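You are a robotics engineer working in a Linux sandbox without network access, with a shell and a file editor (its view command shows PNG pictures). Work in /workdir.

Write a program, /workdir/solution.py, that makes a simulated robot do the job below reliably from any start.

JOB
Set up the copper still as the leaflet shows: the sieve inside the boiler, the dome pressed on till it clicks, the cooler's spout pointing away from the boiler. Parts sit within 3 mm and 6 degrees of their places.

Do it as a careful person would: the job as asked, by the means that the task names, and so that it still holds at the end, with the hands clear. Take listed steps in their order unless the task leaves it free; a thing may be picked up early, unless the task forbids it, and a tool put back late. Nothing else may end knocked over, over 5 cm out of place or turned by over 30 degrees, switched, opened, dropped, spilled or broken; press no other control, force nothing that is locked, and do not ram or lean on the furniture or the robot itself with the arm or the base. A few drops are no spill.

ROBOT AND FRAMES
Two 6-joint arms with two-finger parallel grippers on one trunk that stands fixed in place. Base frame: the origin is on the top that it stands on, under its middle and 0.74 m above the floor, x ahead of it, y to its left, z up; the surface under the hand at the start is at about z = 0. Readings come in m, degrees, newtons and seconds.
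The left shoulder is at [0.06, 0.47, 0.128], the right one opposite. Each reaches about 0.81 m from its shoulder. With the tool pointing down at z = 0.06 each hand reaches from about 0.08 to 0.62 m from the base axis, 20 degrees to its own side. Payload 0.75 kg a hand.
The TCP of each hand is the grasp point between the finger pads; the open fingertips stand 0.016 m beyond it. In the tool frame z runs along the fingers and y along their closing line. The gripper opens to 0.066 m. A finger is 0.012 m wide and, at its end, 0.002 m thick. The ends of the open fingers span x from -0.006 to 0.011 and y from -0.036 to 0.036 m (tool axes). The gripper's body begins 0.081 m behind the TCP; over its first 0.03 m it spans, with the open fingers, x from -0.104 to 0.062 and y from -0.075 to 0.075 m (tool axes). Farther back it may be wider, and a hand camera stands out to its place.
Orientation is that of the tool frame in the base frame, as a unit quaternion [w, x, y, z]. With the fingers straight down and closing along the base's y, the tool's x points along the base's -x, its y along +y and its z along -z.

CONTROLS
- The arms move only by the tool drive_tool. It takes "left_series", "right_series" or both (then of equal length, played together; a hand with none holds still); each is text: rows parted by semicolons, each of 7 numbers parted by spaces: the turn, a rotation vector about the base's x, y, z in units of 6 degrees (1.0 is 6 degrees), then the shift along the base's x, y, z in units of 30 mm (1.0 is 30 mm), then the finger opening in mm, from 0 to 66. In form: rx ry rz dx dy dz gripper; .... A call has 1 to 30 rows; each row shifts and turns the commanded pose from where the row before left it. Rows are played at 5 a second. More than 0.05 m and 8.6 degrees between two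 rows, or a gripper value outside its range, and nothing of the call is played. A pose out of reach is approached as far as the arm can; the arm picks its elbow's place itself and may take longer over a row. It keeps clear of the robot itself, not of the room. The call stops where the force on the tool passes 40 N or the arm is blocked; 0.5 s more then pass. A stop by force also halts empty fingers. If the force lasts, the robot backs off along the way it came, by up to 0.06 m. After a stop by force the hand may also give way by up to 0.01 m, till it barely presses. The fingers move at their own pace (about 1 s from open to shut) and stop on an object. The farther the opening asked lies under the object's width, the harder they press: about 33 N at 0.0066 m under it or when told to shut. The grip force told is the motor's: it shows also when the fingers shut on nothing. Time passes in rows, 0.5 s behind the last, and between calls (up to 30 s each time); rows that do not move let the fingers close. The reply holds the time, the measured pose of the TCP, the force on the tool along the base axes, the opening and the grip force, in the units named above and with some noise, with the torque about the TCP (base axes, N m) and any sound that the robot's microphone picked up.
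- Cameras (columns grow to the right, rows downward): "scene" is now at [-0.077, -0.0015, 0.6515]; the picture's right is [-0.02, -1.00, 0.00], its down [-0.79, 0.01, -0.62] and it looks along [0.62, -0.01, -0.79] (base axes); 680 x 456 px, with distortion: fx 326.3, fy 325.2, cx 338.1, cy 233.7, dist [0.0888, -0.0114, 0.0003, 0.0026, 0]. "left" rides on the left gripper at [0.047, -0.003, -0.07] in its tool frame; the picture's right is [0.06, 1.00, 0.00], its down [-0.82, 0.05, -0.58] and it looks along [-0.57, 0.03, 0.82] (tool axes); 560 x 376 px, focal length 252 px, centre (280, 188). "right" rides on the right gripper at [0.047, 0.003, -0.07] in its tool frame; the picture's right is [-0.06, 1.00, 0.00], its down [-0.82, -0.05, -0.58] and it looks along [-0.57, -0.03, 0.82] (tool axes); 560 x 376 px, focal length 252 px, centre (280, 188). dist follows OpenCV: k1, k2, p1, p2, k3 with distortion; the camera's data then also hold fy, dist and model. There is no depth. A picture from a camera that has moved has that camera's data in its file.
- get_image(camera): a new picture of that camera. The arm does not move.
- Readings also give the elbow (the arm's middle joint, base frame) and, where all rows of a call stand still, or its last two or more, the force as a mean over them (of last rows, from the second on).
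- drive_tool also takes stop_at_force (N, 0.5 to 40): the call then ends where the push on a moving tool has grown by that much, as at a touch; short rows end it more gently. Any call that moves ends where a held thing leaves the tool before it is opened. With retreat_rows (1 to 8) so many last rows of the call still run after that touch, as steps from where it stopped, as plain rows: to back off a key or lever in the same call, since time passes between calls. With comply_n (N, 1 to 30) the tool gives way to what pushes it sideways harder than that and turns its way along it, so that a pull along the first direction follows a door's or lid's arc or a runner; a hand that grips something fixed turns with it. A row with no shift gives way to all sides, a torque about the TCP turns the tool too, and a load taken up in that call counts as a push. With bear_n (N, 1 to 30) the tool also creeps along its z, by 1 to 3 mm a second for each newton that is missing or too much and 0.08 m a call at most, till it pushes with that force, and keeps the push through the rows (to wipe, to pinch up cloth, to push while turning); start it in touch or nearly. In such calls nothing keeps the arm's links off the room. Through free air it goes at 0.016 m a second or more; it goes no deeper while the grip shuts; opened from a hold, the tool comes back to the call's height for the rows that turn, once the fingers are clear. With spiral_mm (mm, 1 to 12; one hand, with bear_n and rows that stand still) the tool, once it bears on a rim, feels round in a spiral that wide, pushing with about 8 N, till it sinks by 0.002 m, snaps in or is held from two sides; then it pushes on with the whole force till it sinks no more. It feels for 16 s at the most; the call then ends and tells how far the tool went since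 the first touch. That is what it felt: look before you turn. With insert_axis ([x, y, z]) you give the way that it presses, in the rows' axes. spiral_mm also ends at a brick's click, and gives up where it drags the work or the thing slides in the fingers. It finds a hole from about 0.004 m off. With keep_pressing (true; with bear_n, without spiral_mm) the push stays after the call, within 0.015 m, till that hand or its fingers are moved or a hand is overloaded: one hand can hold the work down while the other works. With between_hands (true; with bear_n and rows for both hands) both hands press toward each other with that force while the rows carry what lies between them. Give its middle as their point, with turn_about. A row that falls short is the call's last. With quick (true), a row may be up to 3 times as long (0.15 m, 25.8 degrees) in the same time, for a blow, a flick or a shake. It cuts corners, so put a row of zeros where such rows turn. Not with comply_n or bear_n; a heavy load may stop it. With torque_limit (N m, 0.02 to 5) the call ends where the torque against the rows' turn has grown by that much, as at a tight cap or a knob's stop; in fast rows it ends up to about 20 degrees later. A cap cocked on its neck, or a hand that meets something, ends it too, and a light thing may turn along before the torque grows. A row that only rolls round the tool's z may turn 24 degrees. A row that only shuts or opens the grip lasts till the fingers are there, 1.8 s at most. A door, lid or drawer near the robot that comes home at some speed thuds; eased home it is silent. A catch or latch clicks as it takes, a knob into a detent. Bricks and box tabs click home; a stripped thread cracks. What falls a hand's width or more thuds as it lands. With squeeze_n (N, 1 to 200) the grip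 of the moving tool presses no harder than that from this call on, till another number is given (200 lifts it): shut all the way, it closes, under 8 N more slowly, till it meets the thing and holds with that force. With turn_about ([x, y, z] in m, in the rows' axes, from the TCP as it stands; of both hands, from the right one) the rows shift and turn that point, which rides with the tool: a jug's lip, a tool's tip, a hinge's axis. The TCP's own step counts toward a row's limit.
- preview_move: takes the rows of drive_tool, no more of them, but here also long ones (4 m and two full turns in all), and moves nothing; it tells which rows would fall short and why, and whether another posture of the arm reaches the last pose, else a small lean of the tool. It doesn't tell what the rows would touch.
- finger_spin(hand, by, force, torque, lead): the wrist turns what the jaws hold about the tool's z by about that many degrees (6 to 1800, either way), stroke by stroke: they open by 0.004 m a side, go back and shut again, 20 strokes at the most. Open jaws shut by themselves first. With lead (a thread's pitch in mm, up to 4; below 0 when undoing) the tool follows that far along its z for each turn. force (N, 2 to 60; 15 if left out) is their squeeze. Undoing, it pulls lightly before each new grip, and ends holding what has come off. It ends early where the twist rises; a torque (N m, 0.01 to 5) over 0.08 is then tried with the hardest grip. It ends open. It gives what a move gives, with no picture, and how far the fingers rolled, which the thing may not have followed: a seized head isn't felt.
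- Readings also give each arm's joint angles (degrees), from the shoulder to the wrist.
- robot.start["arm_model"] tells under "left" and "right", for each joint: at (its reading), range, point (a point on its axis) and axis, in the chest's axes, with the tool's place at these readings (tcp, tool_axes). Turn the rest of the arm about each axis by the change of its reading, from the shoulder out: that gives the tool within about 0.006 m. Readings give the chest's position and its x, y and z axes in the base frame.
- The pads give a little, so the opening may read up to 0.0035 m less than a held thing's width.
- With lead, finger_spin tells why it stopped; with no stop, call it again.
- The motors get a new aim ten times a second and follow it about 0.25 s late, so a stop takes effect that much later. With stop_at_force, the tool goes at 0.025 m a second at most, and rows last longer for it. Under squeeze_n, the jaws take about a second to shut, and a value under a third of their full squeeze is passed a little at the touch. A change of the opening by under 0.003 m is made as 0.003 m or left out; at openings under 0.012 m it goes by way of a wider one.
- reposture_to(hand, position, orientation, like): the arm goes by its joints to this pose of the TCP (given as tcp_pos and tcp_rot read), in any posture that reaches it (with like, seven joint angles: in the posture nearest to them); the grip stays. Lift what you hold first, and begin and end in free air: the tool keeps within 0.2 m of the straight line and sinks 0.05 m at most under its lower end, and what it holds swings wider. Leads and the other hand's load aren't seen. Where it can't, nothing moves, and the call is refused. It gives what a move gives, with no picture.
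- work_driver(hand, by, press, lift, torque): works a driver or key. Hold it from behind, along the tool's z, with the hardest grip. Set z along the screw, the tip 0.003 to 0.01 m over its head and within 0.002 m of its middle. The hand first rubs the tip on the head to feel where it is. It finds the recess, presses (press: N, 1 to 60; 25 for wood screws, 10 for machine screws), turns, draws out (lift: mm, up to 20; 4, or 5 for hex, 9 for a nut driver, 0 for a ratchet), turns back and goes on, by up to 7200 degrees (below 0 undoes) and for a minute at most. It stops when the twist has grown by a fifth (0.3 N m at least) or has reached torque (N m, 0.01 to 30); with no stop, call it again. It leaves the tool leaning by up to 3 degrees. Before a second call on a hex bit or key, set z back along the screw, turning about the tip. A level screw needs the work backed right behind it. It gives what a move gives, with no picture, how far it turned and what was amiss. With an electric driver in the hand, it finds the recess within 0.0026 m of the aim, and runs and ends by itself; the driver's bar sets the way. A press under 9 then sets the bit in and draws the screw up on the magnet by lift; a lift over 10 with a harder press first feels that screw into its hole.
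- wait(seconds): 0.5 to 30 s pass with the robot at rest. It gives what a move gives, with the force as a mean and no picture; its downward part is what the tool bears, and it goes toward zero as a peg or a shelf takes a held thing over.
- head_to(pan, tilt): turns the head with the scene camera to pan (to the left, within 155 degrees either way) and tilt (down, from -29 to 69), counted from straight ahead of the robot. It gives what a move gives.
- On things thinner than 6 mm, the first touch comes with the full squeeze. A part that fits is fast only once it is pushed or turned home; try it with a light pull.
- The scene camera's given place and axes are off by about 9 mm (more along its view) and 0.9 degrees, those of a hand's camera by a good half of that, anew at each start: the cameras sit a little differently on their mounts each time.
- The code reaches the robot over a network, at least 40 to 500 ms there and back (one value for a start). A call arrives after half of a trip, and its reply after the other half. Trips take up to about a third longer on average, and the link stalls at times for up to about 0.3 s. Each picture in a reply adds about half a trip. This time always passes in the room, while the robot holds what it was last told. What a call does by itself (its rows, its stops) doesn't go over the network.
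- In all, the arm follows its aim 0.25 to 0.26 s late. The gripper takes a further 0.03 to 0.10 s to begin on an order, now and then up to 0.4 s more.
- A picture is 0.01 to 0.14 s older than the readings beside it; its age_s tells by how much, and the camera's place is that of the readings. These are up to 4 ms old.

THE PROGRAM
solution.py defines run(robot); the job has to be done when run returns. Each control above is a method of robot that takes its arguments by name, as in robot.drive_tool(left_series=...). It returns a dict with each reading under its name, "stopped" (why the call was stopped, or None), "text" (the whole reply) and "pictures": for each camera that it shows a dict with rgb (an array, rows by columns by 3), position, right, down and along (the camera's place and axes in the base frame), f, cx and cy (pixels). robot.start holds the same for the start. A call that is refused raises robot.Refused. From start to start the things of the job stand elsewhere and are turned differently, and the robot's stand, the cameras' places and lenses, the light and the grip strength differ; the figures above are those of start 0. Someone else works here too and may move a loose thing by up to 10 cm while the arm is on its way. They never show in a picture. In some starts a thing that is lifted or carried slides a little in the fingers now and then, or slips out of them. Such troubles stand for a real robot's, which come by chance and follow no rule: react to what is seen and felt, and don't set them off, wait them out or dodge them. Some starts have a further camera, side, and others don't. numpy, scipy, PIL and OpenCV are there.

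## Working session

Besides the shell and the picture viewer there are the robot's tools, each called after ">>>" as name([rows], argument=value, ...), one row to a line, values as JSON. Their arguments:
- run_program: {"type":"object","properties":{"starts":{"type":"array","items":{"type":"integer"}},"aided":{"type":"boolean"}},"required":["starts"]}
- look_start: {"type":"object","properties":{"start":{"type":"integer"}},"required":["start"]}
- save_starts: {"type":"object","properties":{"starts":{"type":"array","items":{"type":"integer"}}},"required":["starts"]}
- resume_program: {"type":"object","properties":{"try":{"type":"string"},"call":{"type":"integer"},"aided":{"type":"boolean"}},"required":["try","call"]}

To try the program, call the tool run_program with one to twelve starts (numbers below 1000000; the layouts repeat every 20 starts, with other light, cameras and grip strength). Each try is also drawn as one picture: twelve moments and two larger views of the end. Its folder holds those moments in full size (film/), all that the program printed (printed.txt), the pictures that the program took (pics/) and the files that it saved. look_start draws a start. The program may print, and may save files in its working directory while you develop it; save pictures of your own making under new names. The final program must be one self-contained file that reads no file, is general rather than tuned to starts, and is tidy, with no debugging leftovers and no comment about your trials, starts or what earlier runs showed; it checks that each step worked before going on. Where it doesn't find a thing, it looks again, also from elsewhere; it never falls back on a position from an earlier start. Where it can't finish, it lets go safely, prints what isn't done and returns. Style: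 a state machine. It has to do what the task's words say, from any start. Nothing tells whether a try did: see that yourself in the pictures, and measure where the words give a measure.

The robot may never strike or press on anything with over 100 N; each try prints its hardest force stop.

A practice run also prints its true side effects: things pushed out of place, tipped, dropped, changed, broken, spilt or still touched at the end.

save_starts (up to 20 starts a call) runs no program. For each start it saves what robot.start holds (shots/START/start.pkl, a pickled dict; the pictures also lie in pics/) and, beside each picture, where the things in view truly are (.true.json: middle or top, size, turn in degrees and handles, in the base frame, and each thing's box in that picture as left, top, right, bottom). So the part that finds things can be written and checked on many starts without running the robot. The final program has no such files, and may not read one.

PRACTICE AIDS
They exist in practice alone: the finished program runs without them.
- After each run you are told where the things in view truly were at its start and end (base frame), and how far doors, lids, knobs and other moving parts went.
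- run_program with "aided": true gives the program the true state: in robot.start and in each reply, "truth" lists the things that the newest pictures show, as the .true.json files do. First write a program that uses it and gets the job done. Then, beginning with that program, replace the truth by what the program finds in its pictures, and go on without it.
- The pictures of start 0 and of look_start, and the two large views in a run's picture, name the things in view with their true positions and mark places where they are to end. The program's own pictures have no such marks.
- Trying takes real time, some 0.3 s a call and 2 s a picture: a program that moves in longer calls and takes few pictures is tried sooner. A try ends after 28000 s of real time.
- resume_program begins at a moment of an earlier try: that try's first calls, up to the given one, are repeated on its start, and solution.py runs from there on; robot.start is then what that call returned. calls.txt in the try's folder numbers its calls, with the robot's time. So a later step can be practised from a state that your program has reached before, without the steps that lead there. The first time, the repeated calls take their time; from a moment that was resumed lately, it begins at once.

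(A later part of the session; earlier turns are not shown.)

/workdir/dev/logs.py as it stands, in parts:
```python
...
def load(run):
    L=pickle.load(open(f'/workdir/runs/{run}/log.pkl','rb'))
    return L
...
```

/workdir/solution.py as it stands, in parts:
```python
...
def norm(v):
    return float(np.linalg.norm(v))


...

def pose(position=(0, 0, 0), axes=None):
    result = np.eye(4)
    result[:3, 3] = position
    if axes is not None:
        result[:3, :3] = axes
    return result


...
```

>>> run_program(starts=[401,409,411,412,415,417], aided=false)

```text
start 401: the program ran to its end; ended at 907 s after 531 calls; force stops 0; side effects: none; picture: runs/021_start401/film.png
truly, at the start (base frame, m): still base middle [0.388, 0.158, 0.035], turned -91.0 degrees; spirit burner middle [0.229, 0.137, 0.018], turned 104.0 degrees; iron trivet middle [0.228, 0.547, 0.025], turned -133.0 degrees; copper boiler middle [0.575, 0.326, 0.038], turned -67.0 degrees; herb sieve middle [0.15, 0.269, 0.024], turned 46.0 degrees; copper cooler middle [0.138, 0.016, 0.042], turned -150.0 degrees; swan neck pipe middle [0.401, -0.129, 0.065], turned -90.0 degrees; still thermometer middle [0.322, -0.246, 0.014], turned 52.0 degrees; copper dome middle [0.19, -0.161, 0.03], turned 99.0 degrees; small wooden stand middle [0.319, -0.161, 0.014], turned -90.0 degrees; leaflet middle [0.596, -0.173, 0.133], turned -84.0 degrees; pipe rest middle [0.401, -0.129, 0.037], turned -90.0 degrees
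truly, at the end (base frame, m): still base middle [0.388, 0.158, 0.035], turned -91.0 degrees; spirit burner middle [0.389, 0.228, 0.036], turned -140.0 degrees; iron trivet middle [0.389, 0.227, 0.043], turned 179.0 degrees; copper boiler middle [0.39, 0.228, 0.101], turned -83.0 degrees; copper cooler middle [0.388, 0.058, 0.104], turned -87.0 degrees; swan neck pipe middle [0.388, 0.15, 0.183], turned -91.0 degrees; still thermometer middle [0.39, 0.228, 0.233], turned 80.0 degrees; copper dome middle [0.39, 0.228, 0.161], turned 141.0 degrees; small wooden stand middle [0.32, -0.162, 0.014], turned -90.0 degrees
Setback: the burner is not where it was
The still is set up.

start 409: the program ran to its end; ended at 1115 s after 546 calls; force stops 0; side effects: none; picture: runs/021_start409/film.png
truly, at the start (base frame, m): still base middle [0.301, -0.012, 0.035], turned -171.0 degrees; spirit burner middle [0.256, 0.278, 0.018], turned 83.0 degrees; iron trivet middle [0.432, 0.442, 0.025], turned -93.0 degrees; copper boiler middle [0.418, 0.23, 0.038], turned -23.0 degrees; herb sieve middle [0.514, 0.02, 0.024], turned 178.0 degrees; copper cooler middle [0.218, -0.345, 0.042], turned -55.0 degrees; swan neck pipe middle [0.427, -0.269, 0.065], turned -100.0 degrees; still thermometer middle [0.327, -0.447, 0.014], turned 8.0 degrees; copper dome middle [0.237, 0.129, 0.03], turned -159.0 degrees; small wooden stand middle [0.319, -0.261, 0.014], turned -90.0 degrees; pipe rest middle [0.427, -0.269, 0.037], turned -100.0 degrees; leaflet middle [0.601, -0.294, 0.133], turned -89.0 degrees
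truly, at the end (base frame, m): still base middle [0.301, -0.012, 0.035], turned -171.0 degrees; spirit burner middle [0.37, -0.003, 0.036], turned -149.0 degrees; iron trivet middle [0.369, -0.003, 0.043], turned -171.0 degrees; copper boiler middle [0.369, -0.004, 0.101], turned -42.0 degrees; copper cooler middle [0.202, -0.027, 0.104], turned -172.0 degrees; swan neck pipe middle [0.293, -0.015, 0.183], turned -172.0 degrees; still thermometer middle [0.37, -0.004, 0.233], turned -145.0 degrees; copper dome middle [0.369, -0.004, 0.161], turned 178.0 degrees; small wooden stand middle [0.319, -0.261, 0.014], turned -90.0 degrees; pipe rest middle [0.427, -0.269, 0.037], turned -100.0 degrees; leaflet middle [0.601, -0.294, 0.133], turned -89.0 degrees
Setback: the right arm was stopped: stopped in row 8 (right hand): the held thing left the tool; the commanded pose is now the measured one
Setback: the left arm was stopped: stopped in row 10 (left hand): the held thing left the tool; the commanded pose is now the measured one
Setback: the right arm can't reach that far
The still is set up.

start 411: the program ran to its end; ended at 949 s after 493 calls; force stops 0; side effects: none; picture: runs/021_start411/film.png
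truly, at the start (base frame, m): still base middle [0.366, 0.132, 0.035], turned 171.0 degrees; spirit burner middle [0.367, 0.285, 0.018], turned 101.0 degrees; iron trivet middle [0.469, 0.387, 0.025], turned 47.0 degrees; copper boiler middle [0.605, 0.344, 0.038], turned 0.0 degrees; herb sieve middle [0.221, 0.316, 0.024], turned 106.0 degrees; copper cooler middle [0.224, -0.177, 0.042], turned -170.0 degrees; swan neck pipe middle [0.433, -0.176, 0.065], turned -113.0 degrees; still thermometer middle [0.345, -0.017, 0.014], turned -137.0 degrees; copper dome middle [0.217, -0.267, 0.03], turned 160.0 degrees; small wooden stand middle [0.319, -0.161, 0.014], turned -90.0 degrees; pipe rest middle [0.433, -0.176, 0.037], turned -113.0 degrees; leaflet middle [0.653, -0.062, 0.133], turned -86.0 degrees
truly, at the end (base frame, m): still base middle [0.366, 0.132, 0.035], turned 171.0 degrees; spirit burner middle [0.436, 0.12, 0.036], turned 61.0 degrees; iron trivet middle [0.436, 0.12, 0.043], turned -9.0 degrees; copper boiler middle [0.436, 0.119, 0.101], turned -28.0 degrees; copper cooler middle [0.269, 0.147, 0.104], turned 171.0 degrees; swan neck pipe middle [0.36, 0.132, 0.183], turned 171.0 degrees; still thermometer middle [0.436, 0.12, 0.233], turned -115.0 degrees; copper dome middle [0.436, 0.119, 0.161], turned 46.0 degrees; small wooden stand middle [0.319, -0.161, 0.014], turned -90.0 degrees
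Setback: the left arm was stopped: stopped in row 4 (left hand): the held thing left the tool; the commanded pose is now the measured one
The still is set up.

start 412: the program ran to its end; ended at 870 s after 483 calls; force stops 0; side effects: none; picture: runs/021_start412/film.png
truly, at the start (base frame, m): still base middle [0.21, 0.068, 0.035], turned 176.0 degrees; spirit burner middle [0.27, 0.252, 0.018], turned 128.0 degrees; iron trivet middle [0.492, 0.317, 0.025], turned -67.0 degrees; copper boiler middle [0.434, 0.156, 0.038], turned -92.0 degrees; herb sieve middle [0.221, -0.068, 0.024], turned 180.0 degrees; copper cooler middle [0.276, -0.592, 0.042], turned -86.0 degrees; swan neck pipe middle [0.453, -0.379, 0.065], turned -109.0 degrees; still thermometer middle [0.264, -0.319, 0.014], turned 175.0 degrees; copper dome middle [0.359, -0.086, 0.03], turned 52.0 degrees; small wooden stand middle [0.319, -0.361, 0.014], turned -90.0 degrees; pipe rest middle [0.453, -0.379, 0.037], turned -109.0 degrees; leaflet middle [0.644, -0.281, 0.133], turned -86.0 degrees
truly, at the end (base frame, m): still base middle [0.21, 0.068, 0.035], turned 176.0 degrees; iron trivet middle [0.28, 0.064, 0.043], turned -94.0 degrees; copper boiler middle [0.281, 0.064, 0.101], turned -110.0 degrees; copper cooler middle [0.111, 0.074, 0.104], turned 175.0 degrees; swan neck pipe middle [0.203, 0.068, 0.183], turned 177.0 degrees; still thermometer middle [0.28, 0.063, 0.233], turned -40.0 degrees; copper dome middle [0.281, 0.064, 0.161], turned 49.0 degrees; small wooden stand middle [0.319, -0.361, 0.014], turned -90.0 degrees; pipe rest middle [0.453, -0.379, 0.037], turned -109.0 degrees
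The still is set up.

start 415: the program ran to its end; ended at 1350 s after 658 calls; force stops 0; side effects: none; picture: runs/021_start415/film.png
truly, at the start (base frame, m): still base middle [0.367, 0.025, 0.035], turned -90.0 degrees; spirit burner middle [0.288, 0.307, 0.018], turned 67.0 degrees; iron trivet middle [0.473, 0.321, 0.025], turned 71.0 degrees; copper boiler middle [0.206, 0.142, 0.038], turned 110.0 degrees; herb sieve middle [0.529, 0.125, 0.024], turned 52.0 degrees; copper cooler middle [0.133, -0.292, 0.042], turned 142.0 degrees; swan neck pipe middle [0.413, -0.261, 0.065], turned -87.0 degrees; still thermometer middle [0.294, -0.191, 0.014], turned -113.0 degrees; copper dome middle [0.198, 0.022, 0.03], turned 9.0 degrees; small wooden stand middle [0.319, -0.261, 0.014], turned -90.0 degrees; pipe rest middle [0.413, -0.261, 0.037], turned -87.0 degrees; leaflet middle [0.615, -0.337, 0.133], turned -97.0 degrees
truly, at the end (base frame, m): still base middle [0.367, 0.025, 0.035], turned -90.0 degrees; spirit burner middle [0.368, 0.094, 0.036], turned 55.0 degrees; iron trivet middle [0.366, 0.094, 0.043], turned -2.0 degrees; copper boiler middle [0.366, 0.094, 0.101], turned 118.0 degrees; copper cooler middle [0.367, -0.075, 0.104], turned -92.0 degrees; swan neck pipe middle [0.367, 0.016, 0.183], turned -89.0 degrees; still thermometer middle [0.366, 0.094, 0.233], turned -90.0 degrees; copper dome middle [0.366, 0.094, 0.161], turned 27.0 degrees; small wooden stand middle [0.319, -0.261, 0.014], turned -90.0 degrees; pipe rest middle [0.414, -0.261, 0.037], turned -87.0 degrees; leaflet middle [0.615, -0.337, 0.133], turned -97.0 degrees
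Setback: the right arm was stopped: stopped in row 6 (right hand): the held thing left the tool; the commanded pose is now the measured one
Setback: the left arm was stopped: stopped in row 8 (left hand): the held thing left the tool; the commanded pose is now the measured one
Setback: the cooler did not sink into its place
Setback: the cooler did not sink into its place
The still is set up.

start 417: the program ran to its end; ended at 1011 s after 558 calls; force stops 0; side effects: none; picture: runs/021_start417/film.png
truly, at the start (base frame, m): still base middle [0.236, 0.005, 0.035], turned 28.0 degrees; spirit burner middle [0.182, 0.22, 0.018], turned 4.0 degrees; iron trivet middle [0.403, 0.285, 0.025], turned -155.0 degrees; copper boiler middle [0.601, 0.146, 0.038], turned -68.0 degrees; herb sieve middle [0.397, 0.181, 0.024], turned -23.0 degrees; copper cooler middle [0.263, -0.421, 0.042], turned 41.0 degrees; swan neck pipe middle [0.375, -0.238, 0.065], turned -85.0 degrees; still thermometer middle [0.195, -0.172, 0.014], turned -51.0 degrees; copper dome middle [0.261, -0.201, 0.03], turned -87.0 degrees; pipe rest middle [0.375, -0.238, 0.037], turned -85.0 degrees; small wooden stand middle [0.269, -0.311, 0.014], turned -90.0 degrees; leaflet middle [0.547, -0.329, 0.133], turned -91.0 degrees
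truly, at the end (base frame, m): still base middle [0.236, 0.005, 0.035], turned 28.0 degrees; iron trivet middle [0.175, -0.029, 0.043], turned 118.0 degrees; copper boiler middle [0.175, -0.029, 0.101], turned -111.0 degrees; copper cooler middle [0.323, 0.053, 0.104], turned 28.0 degrees; swan neck pipe middle [0.243, 0.008, 0.183], turned 29.0 degrees; still thermometer middle [0.175, -0.029, 0.233], turned -35.0 degrees; copper dome middle [0.175, -0.029, 0.161], turned -55.0 degrees; small wooden stand middle [0.269, -0.311, 0.014], turned -90.0 degrees; leaflet middle [0.547, -0.329, 0.133], turned -91.0 degrees; pipe rest middle [0.376, -0.238, 0.037], turned -84.0 degrees
Setback: the left arm has no free way
Setback: the right arm was stopped: stopped in row 13 (right hand): the held thing left the tool; the commanded pose is now the measured one
Setback: the thermometer does not sit in its place
The still is set up.
```

View /workdir/runs/021_start409/film.png

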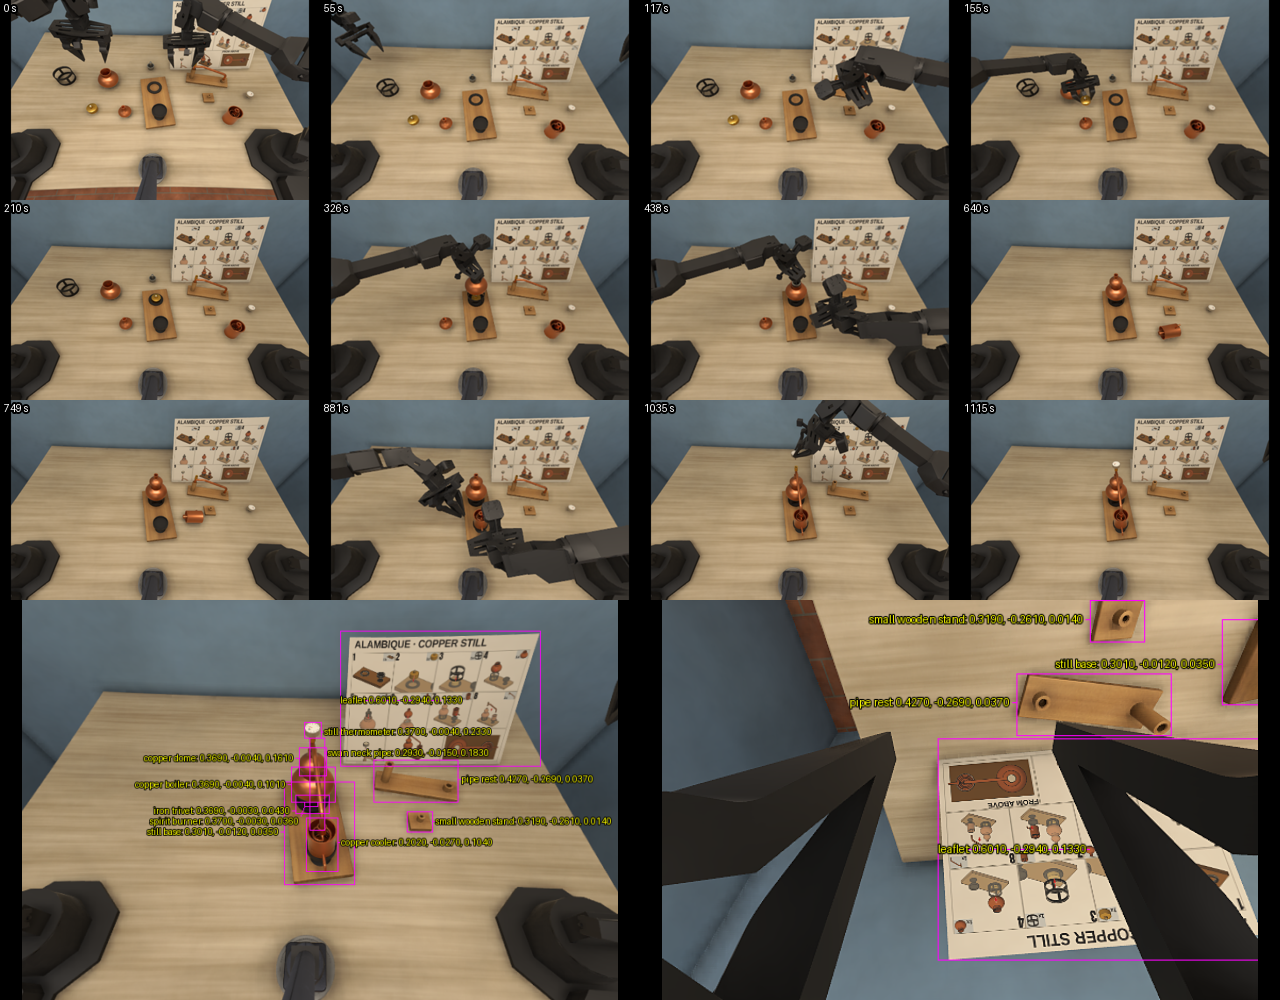

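```bash
cd /workdir; ls runs/021_start409 runs/021_start409/film; ls shots | head -30; ls shots/9 shots/9/pics; cat shots/9/pics/*scene*.true.json | head -60; grep -n "SEATS = " -A22 solution.py; grep -n "SHAPES = " -B2 -A50 solution.py | head -120
```

```text
runs/021_start409:
calls.txt
film
film.png
pics
printed.txt
solution.py

runs/021_start409/film:
00_0s.png
01_55s.png
02_117s.png
03_155s.png
04_210s.png
05_326s.png
06_438s.png
07_640s.png
08_749s.png
09_881s.png
10_1035s.png
11_1115s.png
0
1
10
11
12
13
14
15
16
17
18
19
2
3
4
5
6
7
8
9
shots/9:
pics
start.pkl

shots/9/pics:
000_left.json
000_left.png
000_left.true.json
000_right.json
000_right.png
000_right.true.json
000_scene.json
000_scene.png
000_scene.true.json
{"time_s": 0.0, "things": [{"name": "still base", "centre": [0.301, -0.012, 0.035], "size": [0.27, 0.13, 0.07], "yaw": -171.0, "tilt": 0, "foot_top_z": [0.0, 0.07], "box": [297, 180, 376, 289]}, {"name": "spirit burner", "centre": [0.256, 0.278, 0.018], "size": [0.046, 0.046, 0.035], "yaw": 83.0, "tilt": 0, "foot_top_z": [0.0, 0.035], "box": [190, 242, 215, 264]}, {"name": "iron trivet", "centre": [0.432, 0.442, 0.025], "size": [0.082, 0.082, 0.05], "yaw": -93.0, "tilt": 0, "foot_top_z": [0.0, 0.05], "box": [115, 168, 165, 209]}, {"name": "copper boiler", "centre": [0.418, 0.23, 0.038], "size": [0.1, 0.1, 0.076], "yaw": -23.0, "tilt": 0, "foot_top_z": [0.0, 0.076], "box": [210, 168, 253, 209]}, {"name": "herb sieve", "centre": [0.514, 0.02, 0.024], "size": [0.04, 0.04, 0.047], "yaw": 178.0, "tilt": 0, "foot_top_z": [0.0, 0.047], "box": [309, 150, 325, 168]}, {"name": "copper cooler", "centre": [0.218, -0.345, 0.042], "size": [0.087, 0.058, 0.084], "yaw": -55.0, "tilt": 0, "foot_top_z": [0.0, 0.084], "box": [468, 232, 511, 271]}, {"name": "swan neck pipe",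 "centre": [0.427, -0.269, 0.065], "size": [0.168, 0.013, 0.101], "yaw": -100.0, "tilt": 0, "foot_top_z": [0.014, 0.115], "box": [403, 145, 473, 183]}, {"name": "still thermometer", "centre": [0.327, -0.447, 0.014], "size": [0.03, 0.03, 0.028], "yaw": 8.0, "tilt": 0, "foot_top_z": [0.0, 0.028], "box": [512, 201, 529, 214]}, {"name": "copper dome", "centre": [0.237, 0.129, 0.03], "size": [0.058, 0.058, 0.06], "yaw": -159.0, "tilt": 0, "foot_top_z": [0.0, 0.06], "box": [257, 242, 284, 268]}, {"name": "small wooden stand", "centre": [0.319, -0.261, 0.014], "size": [0.05, 0.05, 0.028], "yaw": -90.0, "tilt": 0, "foot_top_z": [0.0, 0.028], "box": [425, 208, 451, 229]}, {"name": "pipe rest", "centre": [0.427, -0.269, 0.037], "size": [0.205, 0.06, 0.073], "yaw": -100.0, "tilt": 0, "foot_top_z": [0.0, 0.073], "box": [390, 158, 476, 197]}, {"name": "leaflet", "centre": [0.601, -0.295, 0.133], "size": [0.42, 0.193, 0.265], "yaw": -89.0, "tilt": 0, "foot_top_z": [0.0, 0.265], "box": [352, 12, 556, 165]}]}486:SEATS = {   # in the leaflet's order
487-    "burner": Seat((("base", (RING, 0, 18), ORIGIN),), 5, ANY),
488-    "trivet": Seat((("base", (RING, 0, 18), ORIGIN),), 5, 4),
489-    "boiler": Seat((("trivet", (0, 0, 45), ORIGIN),), 5, ANY),
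490-    "sieve": Seat((("boiler", (0, 0, 44), ORIGIN),), 32, ANY),
491-    "dome": Seat((("boiler", (0, 0, 68), ORIGIN),), 8, ANY),
492-    "cooler": Seat((("base", (PEDESTAL, 0, 62), ORIGIN),), 8, 1),
493-    "pipe": Seat((("dome", (0, 0, 46), (-LEG, 0, 45)), ("cooler", (0, 0, 70), (LEG, 0, 0))), 14, 1),
494-    "thermometer": Seat((("pipe", (-LEG, 0, 87), ORIGIN),), 14, ANY),
495-}
496-ON_TABLE, LYING = Seat((), 0, ANY), Seat((), 0, 0)
497-RACKS = {
498-    "thermometer": Seat((("stand", (0, 0, 14), ORIGIN),), 14, ANY),
499-    "pipe": Seat((("rest", (-LEG, 0, 59), (-LEG, 0, 45)), ("rest", (LEG, 0, 14), (LEG, 0, 0))), 14, 1),
500-}
501-HOLDS = {
502-    "burner": Hold(pinches_around(15), 45, 1.0),
503-    "trivet": Hold(pinches_around(46, 39.2), 3.6, 1.3),
504-    "boiler": Hold(pinches_around(68), 48, 3.0),
505-    "sieve": Hold(pinches_around(42), 12, 0.3),
506-    "dome": Hold(pinches_around(54), 18, 0.9),
507-    "cooler": Hold(pinches_around(78), 18, 2.0, play=4),
508-    "pipe": Hold(pinches_on_pipe(), 11, 0.7),
403-LEG = (PEDESTAL - RING) / 2
404-
405:SHAPES = {
406-    "leaflet": Shape(
407-        Block(WHITE, slab(420, [(-96.5, 2), (-93, 0), (42, 263), (38.5, 265)])),
408-        Block(WOOD, slab(400, [(-90, 0), (96.5, 0), (20, 215)]), outlined=False)),
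409-    "base": Shape(
410-        board(270, 130, 18, 2),
411-        Lathe(IRON, [(23.5, 18), (36.5, 18), (36.5, 22), (35.5, 23), (24.5, 23), (23.5, 22)], RING),
412-        Lathe(IRON, [(0, 18), (23.5, 18), (14.3, 27), (14.3, 46), (32, 58), (32, 70), (30.4, 70), (29.6, 69),
413-                     (29.6, 62), (0, 62)], PEDESTAL)),
414-    "rest": Shape(board(205, 60, 12, 1), post(11, 6.5, 59, 73, -LEG), post(11, 6.5, 14, 28, LEG)),
415-    "stand": Shape(board(50, 50, 12, 1), post(8, 3.8, 14, 28)),
416-    "burner": Shape(
417-        Lathe(BRASS, [(0, 0), (21.7, 0), (22.8, 1.4), (22.8, 19), (7, 25), (7, 29), (0, 29)]),
418-        Lathe(WHITE, [(0, 28), (3, 28), (3, 35), (0, 35)])),
419-    "trivet": Shape(
420-        Lathe(IRON, [(37.4, 0), (41, 0), (41, 10), (37.4, 10)]),
421-        Lathe(IRON, [(37.4, 40), (41, 40), (41, 50), (38.4, 50), (37.4, 49)]),
422-        *[Block(IRON, box_corners((37.4, -4.6, 9), (40.8, 4.6, 41)) @ rot_z(angle * DEG).T)
423-          for angle in (45, 135, 225, 315)]),
424-    "boiler": Shape(
425-        Lathe(COPPER, [(0, 0), (34.6, 0), (41.9, 5.2), (46.4, 12.2), (49.2, 21.2), (48.8, 30.2), (45, 38.2),
426-                       (38.4, 47.2), (28.5, 54.2), (24.2, 56.9), (24.2, 76, CREASE), (21.3, 76, CREASE), (20.3, 75),
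427-                       (20.3, 60), (0, 60)])),
428-    "sieve": Shape(
429-        Disc(IRON, 14.6, 21.9),
430-        Lathe(STEEL, [(0, 0), (15.8, 0), (16.8, 1), (16.8, 20.3), (19.8, 20.3), (19.8, 21.9), (14.6, 21.9, UNSEEN),
431-                      (14.6, 2), (2.5, 2), (2.5, 33.9), (5.9, 33.9), (5.9, 46), (5, 47), (0, 47)])),
432-    "dome": Shape(
433-        Lathe(COPPER, [(0, 0), (18.4, 0), (19.4, 1), (19.4, 8.2), (24.7, 8.2), (28, 14.8), (28.5, 21.8), (25.1, 28.8),
434-                       (18, 34.8), (10.8, 40.8), (8.9, 46.8), *socket(46)])),
435-    "cooler": Shape(
436-        Lathe(COPPER, [(0, 0), (27, 0), (28.6, 1.8), (28.6, 70), (25.5, 70, CREASE), (25.5, 62), (8.9, 62),
437-                       *socket(70)]),
438-        Tube(COPPER, [(28, 0, 19.4), (49.1, 0, 17.8), (56.2, 0, 6.5)], 3.1),
439-        pointer=1),
440-    "pipe": Shape(
441-        Tube(COPPER, [(3 - LEG, 0, 77), (-37.3, 0, 81), (69.8, 0, 49), (LEG, 0, 38.8), (LEG, 0, 20)], 4.9),
442-        Lathe(COPPER, [(0, 45), (4.3, 45), (4.9, 45.6), (4.9, 85), (0, 85)], -LEG),
443-        Lathe(COPPER, [(0, 0), (4.3, 0), (4.9, 0.6), (4.9, 20), (0, 21)], LEG),
444-        Lathe(BRASS, [(0, 84), (6.4, 84), (6.4, 101), (4, 101, CREASE), (3.1, 100), (3.1, 87), (0, 87)], -LEG)),
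445-    "thermometer": Shape(
446-        Disc(WHITE, 14.9, 28),
447-        Lathe(STEEL, [(0, 0), (2, 0), (2.5, 0.6), (2.5, 14), (6, 14), (6, 18), (15, 18), (15, 28, ONE_SIDED),
448-                      (0, 28)])),
449-}
450-
451-
452-def around(count):
453-    return np.array([pose(axes=rot_z(2 * np.pi * k / count)) for k in range(count)])
454-
455-
--
879-             Tube(ROBOT, [(-160, 0, 650), (-100, 0, 680)], 25))
880-PLINTH = Shape(Lathe(ROBOT, [(0, -128), (112, -128), (112, -112), (80, -110), (75, -55), (60, -45), (60, 20), (0, 20)]))
881:LINK_SHAPES = {
882-    1: Shape(Tube(ROBOT, [(0, 0, 40), (0, 0, 290)], 34, False), Tube(ROBOT, [(10, 0, 300), (60, 0, 300)], 54, False)),
883-    2: Shape(Tube(ROBOT, [(0, 0, 0), (50, 0, 0)], 54, False), Tube(ROBOT, [(80, 0, 0), (295, 0, 0)], 35, False)),
884-    6: Shape(Tube(ROBOT, [(0, 0, -195), (0, 0, -120)], 35, False),
885-             Tube(ROBOT, [(0, -56, -96), (0, 56, -96)], 26, False),
886-             Tube(ROBOT, [(-30, 0, -120), (-78, 0, -100)], 30, False),
887-             Tube(ROBOT, [(20, 0, -100), (46, 0, -90)], 19, False)),
888-}
889-
890-
891-@functools.lru_cache(64)
892-def fingers(gap):
893-    """Both fingers in the tool frame, at an opening in mm."""
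894-    blade = np.array([(8.4, 0, 16), (-1.5, 0, 16), (8.4, 1.55, 16), (-1.5, 1.55, 16),
895-                      (20.5, 6.2, -45), (-23.8, 6.2, -45), (20.5, 29, -45), (-23.8, 29, -45)]) + [0, gap / 2, 0]
896-    knuckle = np.array([(0, 24, -52), (0, 20, -72)]) + [0, gap / 2, 0]
897-    return Shape(*[solid for side in ([1, 1, 1], [1, -1, 1])
898-                   for solid in (Block(ROBOT, blade * side), Tube(ROBOT, knuckle * side, 26, False))])
899-
900-
901-def chain(angles):
902-    """The frames of the six links and of the tool, seen from the shoulder, for one posture or many."""
903-    frames, frame = [], np.eye(4)
904-    for link, axis, angle in zip(LINKS, JOINT_AXES, np.moveaxis(np.asarray(angles), -1, 0)):
905-        i, j = (axis + 1) % 3, (axis + 2) % 3
906-        turn = np.tile(np.eye(4), angle.shape + (1, 1))
907-        turn[..., i, i] = turn[..., j, j] = np.cos(angle)
908-        turn[..., j, i], turn[..., i, j] = np.sin(angle), -np.sin(angle)
909-        frame = frame @ link @ turn
910-        frames.append(frame)
911-    return np.stack(frames + [frame @ FLANGE], axis=-3)
912-
913-
914-def jacobian(frames, point):
915-    """How each joint shifts a point of the tool and turns the tool."""
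916-    axes = frames[np.arange(6), :3, JOINT_AXES]
917-    return np.c_[np.cross(axes, point - frames[:6, :3, 3]), axes].T
918-
919-
920-def solve_arm(tools):
921-    """The postures for tool frames seen from the shoulder; not-a-number where there is none."""
922-    x, y, z = np.moveaxis(tools[..., :3, 3] - HAND * tools[..., :3, 2], -1, 0)
923-    out, upper = np.hypot(x, y), norm(UPPER_ARM)
924-    span = np.hypot(out, z)
925-    with np.errstate(invalid="ignore"):
926-        raised = np.arctan2(out, z) - np.arccos((upper ** 2 + span ** 2 - FOREARM ** 2) / (2 * upper * span))
927-        lowered = np.arctan2(out, z) + np.arccos((FOREARM ** 2 + span ** 2 - upper ** 2) / (2 * FOREARM * span))
928-    shoulder = raised - np.arctan2(UPPER_ARM[0], UPPER_ARM[2])
929-    angles = np.stack([np.arctan2(y, x), shoulder, lowered - shoulder, 0 * x, 0 * x, 0 * x], axis=-1)
930-    wrist = np.swapaxes(chain(angles)[..., 2, :3, :3], -1, -2) @ tools[..., :3, :3] @ FLANGE[:3, :3].T
931-    angles[..., 3] = np.arctan2(wrist[..., 1, 0], -wrist[..., 2, 0])
```

```bash
cd /workdir && ls runs/021_start412/pics | wc -l && ls runs/021_start412/pics | tail -12 && grep -c -i snap runs/021_*/calls.txt; head -c 600 runs/021_start412/calls.txt; cat dev/mont.py
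```

```text
302
507_left.json
507_left.png
517_right.json
517_right.png
518_left.json
518_left.png
523_right.json
523_right.png
524_left.json
524_left.png
527_scene.json
527_scene.png
runs/021_start401/calls.txt:0
runs/021_start409/calls.txt:0
runs/021_start411/calls.txt:0
runs/021_start412/calls.txt:0
runs/021_start415/calls.txt:0
runs/021_start417/calls.txt:0
1 0.1 s get_image
2 0.2 s get_image
3 2.7 s drive_tool
4 5.5 s drive_tool
5 8.3 s drive_tool
6 10.7 s drive_tool
7 13.9 s drive_tool
8 17.1 s drive_tool
9 18.4 s head_to
10 18.6 s get_image
11 44.5 s drive_tool
12 44.6 s get_image
13 48.9 s drive_tool
14 49.0 s get_image
15 53.7 s drive_tool
16 56.3 s drive_tool
17 56.4 s get_image
18 61.5 s drive_tool
19 64.5 s drive_tool
20 64.7 s get_image
21 69.2 s drive_tool
22 69.3 s get_image
23 74.0 s drive_tool
24 78.5 s drive_tool
25 78.6 s get_image
26 84.0 s drive_tool
27 87.6 s drive_tool
28 87.7 s get_image
29 93.1 s drive_tool
30 93.2 s get_imagimport sys, cv2, numpy as np
def mont(files, out, cols=2, scale=1.0, labels=None):
    ims=[cv2.imread(f) if isinstance(f,str) else f for f in files]
    ims=[cv2.resize(i,None,fx=scale,fy=scale,interpolation=cv2.INTER_CUBIC if scale>1 else cv2.INTER_AREA) for i in ims]
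    h=max(i.shape[0] for i in ims); w=max(i.shape[1] for i in ims)
    rows=(len(ims)+cols-1)//cols
    M=np.zeros((rows*h,cols*w,3),np.uint8)
    for k,i in enumerate(ims):
        i=i.copy()
        lab = labels[k] if labels else (files[k][-34:] if isinstance(files[k],str) else str(k))
        cv2.putText(i,lab,(3,12),0,0.4,(0,0,0),3);cv2.putText(i,lab,(3,12),0,0.4,(0,255,255),1)
        M[k//cols*h:k//cols*h+i.shape[0],k%cols*w:k%cols*w+i.shape[1]]=i
    cv2.imwrite(out,M)
if __name__=='__main__':
    mont(sys.argv[4:],sys.argv[1],int(sys.argv[2]),float(sys.argv[3]))
```

View /workdir/runs/021_start417/film.png

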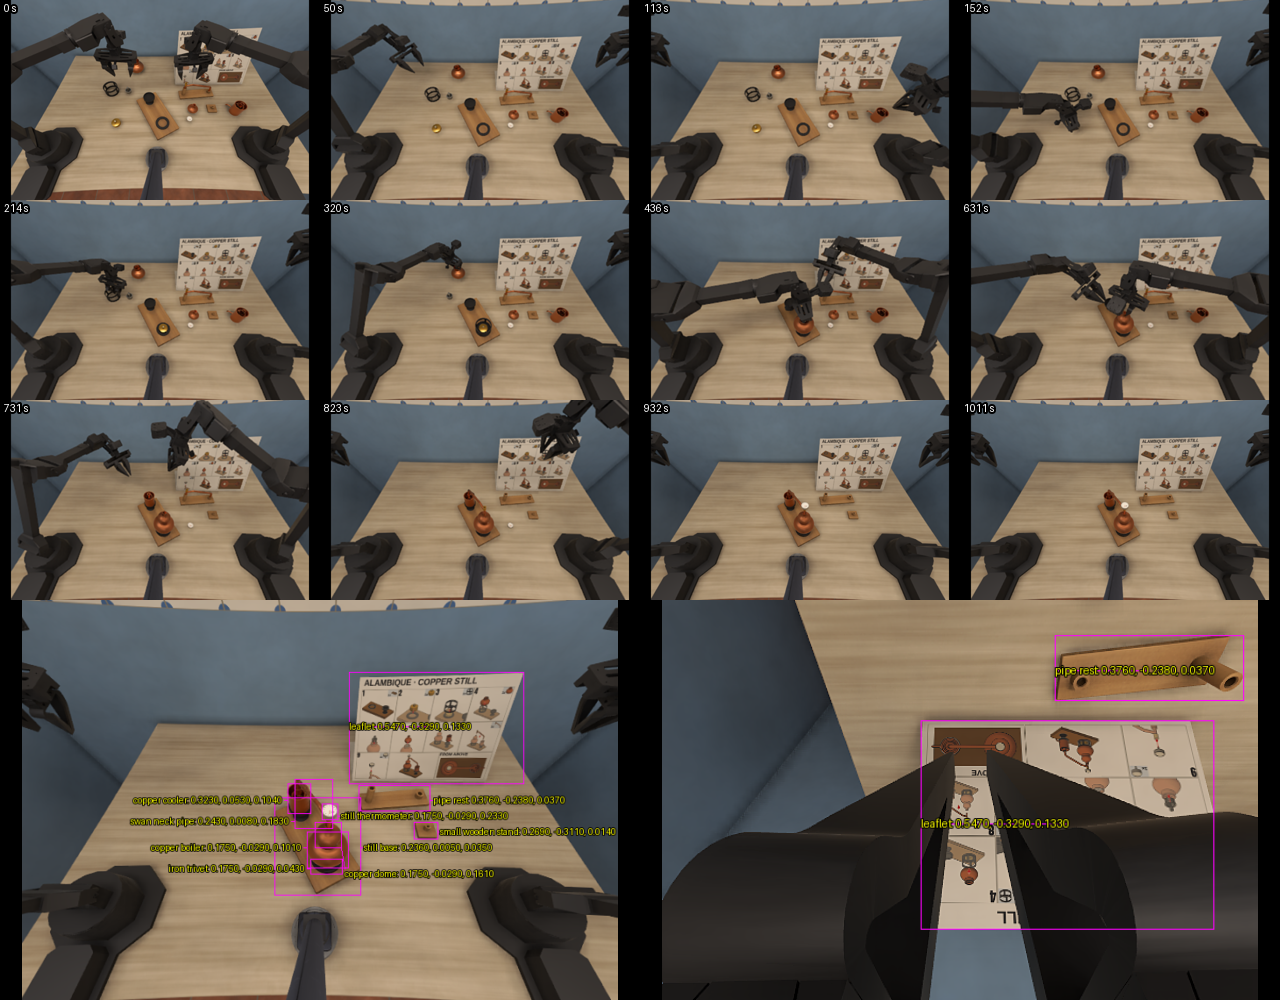

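>>> run_program(starts=[420,423,426,427,430,439], aided=false)

```text
start 420: the program ran to its end; ended at 959 s after 471 calls; force stops 0; side effects: none; picture: runs/022_start420/film.png
truly, at the start (base frame, m): still base middle [0.29, 0.017, 0.035], turned -54.0 degrees; spirit burner middle [0.398, 0.233, 0.018], turned 116.0 degrees; iron trivet middle [0.582, 0.311, 0.025], turned 33.0 degrees; copper boiler middle [0.522, 0.112, 0.038], turned -120.0 degrees; herb sieve middle [0.435, 0.335, 0.024], turned -170.0 degrees; copper cooler middle [0.156, -0.269, 0.042], turned 142.0 degrees; swan neck pipe middle [0.421, -0.296, 0.065], turned -85.0 degrees; still thermometer middle [0.515, -0.272, 0.014], turned 155.0 degrees; copper dome middle [0.508, -0.094, 0.03], turned 38.0 degrees; small wooden stand middle [0.319, -0.261, 0.014], turned -90.0 degrees; pipe rest middle [0.421, -0.296, 0.037], turned -85.0 degrees; leaflet middle [0.673, -0.24, 0.133], turned -92.0 degrees
truly, at the end (base frame, m): still base middle [0.29, 0.017, 0.035], turned -54.0 degrees; iron trivet middle [0.249, 0.072, 0.043], turned 36.0 degrees; copper boiler middle [0.249, 0.073, 0.101], turned -153.0 degrees; copper cooler middle [0.349, -0.064, 0.104], turned -53.0 degrees; swan neck pipe middle [0.295, 0.011, 0.183], turned -54.0 degrees; still thermometer middle [0.249, 0.074, 0.233], turned 172.0 degrees; copper dome middle [0.249, 0.073, 0.161], turned 56.0 degrees; small wooden stand middle [0.319, -0.261, 0.014], turned -90.0 degrees; pipe rest middle [0.42, -0.296, 0.037], turned -85.0 degrees
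Setback: the burner is not where it was
The still is set up.

start 423: the program ran to its end; ended at 969 s after 495 calls; force stops 0; side effects: none; picture: runs/022_start423/film.png
truly, at the start (base frame, m): still base middle [0.367, 0.075, 0.035], turned -90.0 degrees; spirit burner middle [0.216, 0.09, 0.018], turned -14.0 degrees; iron trivet middle [0.174, 0.29, 0.025], turned -81.0 degrees; copper boiler middle [0.502, 0.105, 0.038], turned 7.0 degrees; herb sieve middle [0.376, 0.444, 0.024], turned -74.0 degrees; copper cooler middle [0.227, -0.362, 0.042], turned -59.0 degrees; swan neck pipe middle [0.41, -0.205, 0.065], turned -100.0 degrees; still thermometer middle [0.24, -0.009, 0.014], turned 73.0 degrees; copper dome middle [0.246, -0.117, 0.03], turned -14.0 degrees; pipe rest middle [0.41, -0.205, 0.037], turned -100.0 degrees; small wooden stand middle [0.319, -0.211, 0.014], turned -90.0 degrees; leaflet middle [0.615, -0.184, 0.133], turned -87.0 degrees
truly, at the end (base frame, m): still base middle [0.367, 0.075, 0.035], turned -90.0 degrees; spirit burner middle [0.367, 0.145, 0.036], turned 47.0 degrees; iron trivet middle [0.367, 0.145, 0.043], turned 0.0 degrees; copper boiler middle [0.368, 0.144, 0.101], turned -4.0 degrees; copper cooler middle [0.367, -0.025, 0.104], turned -90.0 degrees; swan neck pipe middle [0.368, 0.067, 0.183], turned -90.0 degrees; still thermometer middle [0.368, 0.145, 0.233], turned 99.0 degrees; copper dome middle [0.368, 0.144, 0.161], turned 15.0 degrees; small wooden stand middle [0.319, -0.211, 0.014], turned -90.0 degrees; pipe rest middle [0.409, -0.204, 0.037], turned -100.0 degrees
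Setback: the right arm was stopped: stopped in row 11 (right hand): the held thing left the tool; the commanded pose is now the measured one
The still is set up.

start 426: the program ran to its end; ended at 1067 s after 478 calls; force stops 0; side effects: none; picture: runs/022_start426/film.png
truly, at the start (base frame, m): still base middle [0.346, 0.109, 0.035], turned 4.0 degrees; spirit burner middle [0.491, 0.315, 0.018], turned -6.0 degrees; iron trivet middle [0.485, 0.414, 0.025], turned 49.0 degrees; copper boiler middle [0.246, 0.454, 0.038], turned 99.0 degrees; herb sieve middle [0.355, 0.343, 0.024], turned -117.0 degrees; copper cooler middle [0.171, -0.207, 0.042], turned 144.0 degrees; swan neck pipe middle [0.411, -0.166, 0.065], turned -88.0 degrees; still thermometer middle [0.233, -0.017, 0.014], turned -28.0 degrees; copper dome middle [0.314, -0.049, 0.03], turned 89.0 degrees; small wooden stand middle [0.319, -0.161, 0.014], turned -90.0 degrees; pipe rest middle [0.411, -0.166, 0.037], turned -88.0 degrees; leaflet middle [0.615, -0.214, 0.133], turned -98.0 degrees
truly, at the end (base frame, m): still base middle [0.346, 0.109, 0.035], turned 4.0 degrees; iron trivet middle [0.277, 0.105, 0.043], turned 94.0 degrees; copper boiler middle [0.276, 0.105, 0.101], turned 77.0 degrees; copper cooler middle [0.445, 0.115, 0.104], turned 3.0 degrees; swan neck pipe middle [0.353, 0.11, 0.183], turned 3.0 degrees; still thermometer middle [0.275, 0.105, 0.233], turned -9.0 degrees; copper dome middle [0.276, 0.105, 0.161], turned 100.0 degrees
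Setback: the trivet is not where it was
The still is set up.

start 427: the program ran to its end; ended at 894 s after 472 calls; force stops 0; side effects: none; picture: runs/022_start427/film.png
truly, at the start (base frame, m): still base middle [0.305, 0.069, 0.035], turned 154.0 degrees; spirit burner middle [0.221, 0.379, 0.018], turned 112.0 degrees; iron trivet middle [0.433, 0.38, 0.025], turned -27.0 degrees; copper boiler middle [0.271, 0.274, 0.038], turned -91.0 degrees; herb sieve middle [0.117, 0.286, 0.024], turned -158.0 degrees; copper cooler middle [0.197, -0.11, 0.042], turned 95.0 degrees; swan neck pipe middle [0.359, -0.217, 0.065], turned -91.0 degrees; still thermometer middle [0.445, -0.216, 0.014], turned 73.0 degrees; copper dome middle [0.194, -0.308, 0.03], turned 35.0 degrees; pipe rest middle [0.359, -0.217, 0.037], turned -91.0 degrees; small wooden stand middle [0.269, -0.211, 0.014], turned -90.0 degrees; leaflet middle [0.601, -0.133, 0.133], turned -91.0 degrees
truly, at the end (base frame, m): still base middle [0.305, 0.068, 0.035], turned 154.0 degrees; spirit burner middle [0.368, 0.037, 0.036], turned -166.0 degrees; iron trivet middle [0.369, 0.037, 0.043], turned -26.0 degrees; copper boiler middle [0.369, 0.037, 0.101], turned -100.0 degrees; copper cooler middle [0.216, 0.111, 0.104], turned 155.0 degrees; swan neck pipe middle [0.299, 0.071, 0.183], turned 154.0 degrees; still thermometer middle [0.368, 0.037, 0.233], turned 44.0 degrees; copper dome middle [0.369, 0.037, 0.161], turned -120.0 degrees; small wooden stand middle [0.269, -0.211, 0.014], turned -90.0 degrees; pipe rest middle [0.359, -0.217, 0.037], turned -91.0 degrees
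The still is set up.

start 430: the program ran to its end; ended at 885 s after 483 calls; force stops 0; side effects: none; picture: runs/022_start430/film.png
truly, at the start (base frame, m): still base middle [0.167, -0.04, 0.035], turned 97.0 degrees; spirit burner middle [0.545, 0.178, 0.018], turned 83.0 degrees; iron trivet middle [0.268, 0.358, 0.025], turned 69.0 degrees; copper boiler middle [0.34, 0.075, 0.038], turned 54.0 degrees; herb sieve middle [0.391, 0.395, 0.024], turned -100.0 degrees; copper cooler middle [0.295, -0.509, 0.042], turned -161.0 degrees; swan neck pipe middle [0.376, -0.3, 0.065], turned -79.0 degrees; still thermometer middle [0.345, -0.131, 0.014], turned -115.0 degrees; copper dome middle [0.176, -0.254, 0.03], turned -4.0 degrees; pipe rest middle [0.376, -0.3, 0.037], turned -79.0 degrees; small wooden stand middle [0.269, -0.311, 0.014], turned -90.0 degrees; leaflet middle [0.592, -0.255, 0.133], turned -83.0 degrees
truly, at the end (base frame, m): still base middle [0.167, -0.04, 0.035], turned 97.0 degrees; iron trivet middle [0.176, -0.111, 0.043], turned -173.0 degrees; copper boiler middle [0.176, -0.11, 0.101], turned 59.0 degrees; copper cooler middle [0.155, 0.058, 0.104], turned 97.0 degrees; swan neck pipe middle [0.167, -0.033, 0.183], turned 97.0 degrees; still thermometer middle [0.176, -0.111, 0.233], turned -92.0 degrees; copper dome middle [0.176, -0.11, 0.161], turned 1.0 degrees; small wooden stand middle [0.269, -0.311, 0.014], turned -90.0 degrees; pipe rest middle [0.376, -0.299, 0.037], turned -79.0 degrees; leaflet middle [0.592, -0.255, 0.133], turned -83.0 degrees
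The still is set up.

start 439: the program ran to its end; ended at 989 s after 541 calls; force stops 0; side effects: none; picture: runs/022_start439/film.png
truly, at the start (base frame, m): still base middle [0.407, 0.016, 0.035], turned -91.0 degrees; spirit burner middle [0.262, 0.029, 0.018], turned -38.0 degrees; iron trivet middle [0.325, 0.384, 0.025], turned 38.0 degrees; copper boiler middle [0.448, 0.252, 0.038], turned 92.0 degrees; herb sieve middle [0.166, 0.117, 0.024], turned -92.0 degrees; copper cooler middle [0.199, -0.374, 0.042], turned 143.0 degrees; swan neck pipe middle [0.423, -0.297, 0.065], turned -72.0 degrees; still thermometer middle [0.263, -0.236, 0.014], turned -167.0 degrees; copper dome middle [0.16, -0.027, 0.03], turned 172.0 degrees; small wooden stand middle [0.319, -0.261, 0.014], turned -90.0 degrees; pipe rest middle [0.423, -0.297, 0.037], turned -72.0 degrees; leaflet middle [0.635, -0.147, 0.133], turned -98.0 degrees
truly, at the end (base frame, m): still base middle [0.407, 0.016, 0.035], turned -91.0 degrees; spirit burner middle [0.407, 0.086, 0.036], turned -24.0 degrees; iron trivet middle [0.408, 0.085, 0.043], turned 0.0 degrees; copper boiler middle [0.409, 0.085, 0.101], turned 71.0 degrees; copper cooler middle [0.406, -0.084, 0.104], turned -91.0 degrees; swan neck pipe middle [0.407, 0.008, 0.183], turned -91.0 degrees; still thermometer middle [0.409, 0.085, 0.233], turned -47.0 degrees; copper dome middle [0.409, 0.085, 0.161], turned -160.0 degrees; small wooden stand middle [0.319, -0.261, 0.014], turned -90.0 degrees; pipe rest middle [0.422, -0.295, 0.037], turned -72.0 degrees
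Setback: the cooler does not sit in its place
The still is set up.
```

```bash
cd /workdir && cat > tmp/verify.py <<'E'
import glob, json, cv2, numpy as np
# base xy,yaw ; trivet ; boiler ; dome ; thermometer ; cooler xy,yaw ; pipe xy,yaw
E={401:((388,158,-91),(389,227),(390,228),(390,228),(390,228),(388,58,-87),(388,150,-91)),
409:((301,-12,-171),(369,-3),(369,-4),(369,-4),(370,-4),(202,-27,-172),(293,-15,-172)),
411:((366,132,171),(436,120),(436,119),(436,119),(436,120),(269,147,171),(360,132,171)),
412:((210,68,176),(280,64),(281,64),(281,64),(280,63),(111,74,175),(203,68,177)),
415:((367,25,-90),(366,94),(366,94),(366,94),(366,94),(367,-75,-92),(367,16,-89)),
417:((236,5,28),(175,-29),(175,-29),(175,-29),(175,-29),(323,53,28),(243,8,29)),
420:((290,17,-54),(249,72),(249,73),(249,73),(249,74),(349,-64,-53),(295,11,-54)),
423:((367,75,-90),(367,145),(368,144),(368,144),(368,145),(367,-25,-90),(368,67,-90)),
426:((346,109,4),(277,105),(276,105),(276,105),(275,105),(445,115,3),(353,110,3)),
427:((305,68,154),(369,37),(369,37),(369,37),(368,37),(216,111,155),(299,71,154)),
430:((167,-40,97),(176,-111),(176,-110),(176,-110),(176,-111),(155,58,97),(167,-33,97)),
439:((407,16,-91),(408,85),(409,85),(409,85),(409,85),(406,-84,-91),(407,8,-91))}
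rows=[]
for s,(b,t,bo,d,th,c,p) in E.items():
    u=np.array([np.cos(np.radians(b[2])),np.sin(np.radians(b[2]))]); o=np.array(b[:2]); ring=o-70*u
    print(s,'stack',[round(float(np.linalg.norm(np.array(x)-ring)),1) for x in (t,bo,d,th)],'vec',np.round(np.array(bo)-ring,1),'cooler',round(float(np.linalg.norm(c[:2]-(o+99.5*u))),1),c[2]-b[2],'pipe',round(float(np.linalg.norm(p[:2]-(o+7.5*u))),1),p[2]-b[2])
    run=glob.glob(f'runs/02[12]_start{s}')[0]; row=[]
    for f in sorted(glob.glob(run+'/pics/*_scene.json'))[1:]:
        j=json.load(open(f)); j=j.get('camera',j) if isinstance(j.get('camera'),dict) else j
        v=np.r_[ring/1000,0.11]-np.array(j['position']); z=v@j['along']
        x=j['cx']+j['f']*(v@j['right'])/z; y=j['cy']+j['f']*(v@j['down'])/z
        im=cv2.getRectSubPix(cv2.imread(f[:-4]+'png'),(64,84),(float(x),float(y)))
        im=cv2.resize(im,None,fx=1.25,fy=1.25); cv2.putText(im,f.split('/')[-1][:3],(1,9),0,.33,(255,255,0),1); row.append(im)
    rows.append(np.hstack(row))
w=max(r.shape[1] for r in rows)
cv2.imwrite('tmp/verify.png',np.vstack([np.pad(r,((0,0),(0,w-r.shape[1]),(0,0))) for r in rows]))
E
python tmp/verify.py || cat runs/022_start420/pics/000_scene.json; cmp solution.py runs/022_start420/solution.py && cmp solution.py runs/021_start401/solution.py && echo same
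```

```text
401 stack [1.0, 0.8, 0.8, 0.8] vec [0.8 0. ] cooler 1.8 4 pipe 0.5 0
409 stack [2.3, 3.2, 3.2, 3.0] vec [-1.1 -3. ] cooler 0.9 -1 pipe 1.9 -1
411 stack [1.4, 2.2, 2.2, 1.4] vec [ 0.9 -2. ] cooler 1.4 0 pipe 1.8 0
412 stack [0.9, 1.5, 1.5, 0.2] vec [1.2 0.9] cooler 1.0 -1 pipe 0.7 1
415 stack [1.4, 1.4, 1.4, 1.4] vec [-1. -1.] cooler 0.5 -2 pipe 1.5 1
417 stack [1.4, 1.4, 1.4, 1.4] vec [ 0.8 -1.1] cooler 1.5 0 pipe 0.6 1
420 stack [1.6, 0.6, 0.6, 0.4] vec [ 0.1 -0.6] cooler 0.7 1 pipe 0.6 0
423 stack [0.0, 1.4, 1.4, 1.0] vec [ 1. -1.] cooler 0.5 0 pipe 1.1 0
426 stack [1.2, 0.9, 0.9, 1.5] vec [-0.2  0.9] cooler 1.0 -1 pipe 0.7 -1
427 stack [1.1, 1.1, 1.1, 0.3] vec [ 1.1 -0.3] cooler 0.8 1 pipe 0.8 0
430 stack [1.6, 0.7, 0.7, 1.6] vec [ 0.5 -0.5] cooler 0.8 0 pipe 1.0 0
439 stack [1.0, 1.3, 1.3, 1.3] vec [ 0.8 -1. ] cooler 0.9 0 pipe 0.5 0
same
```

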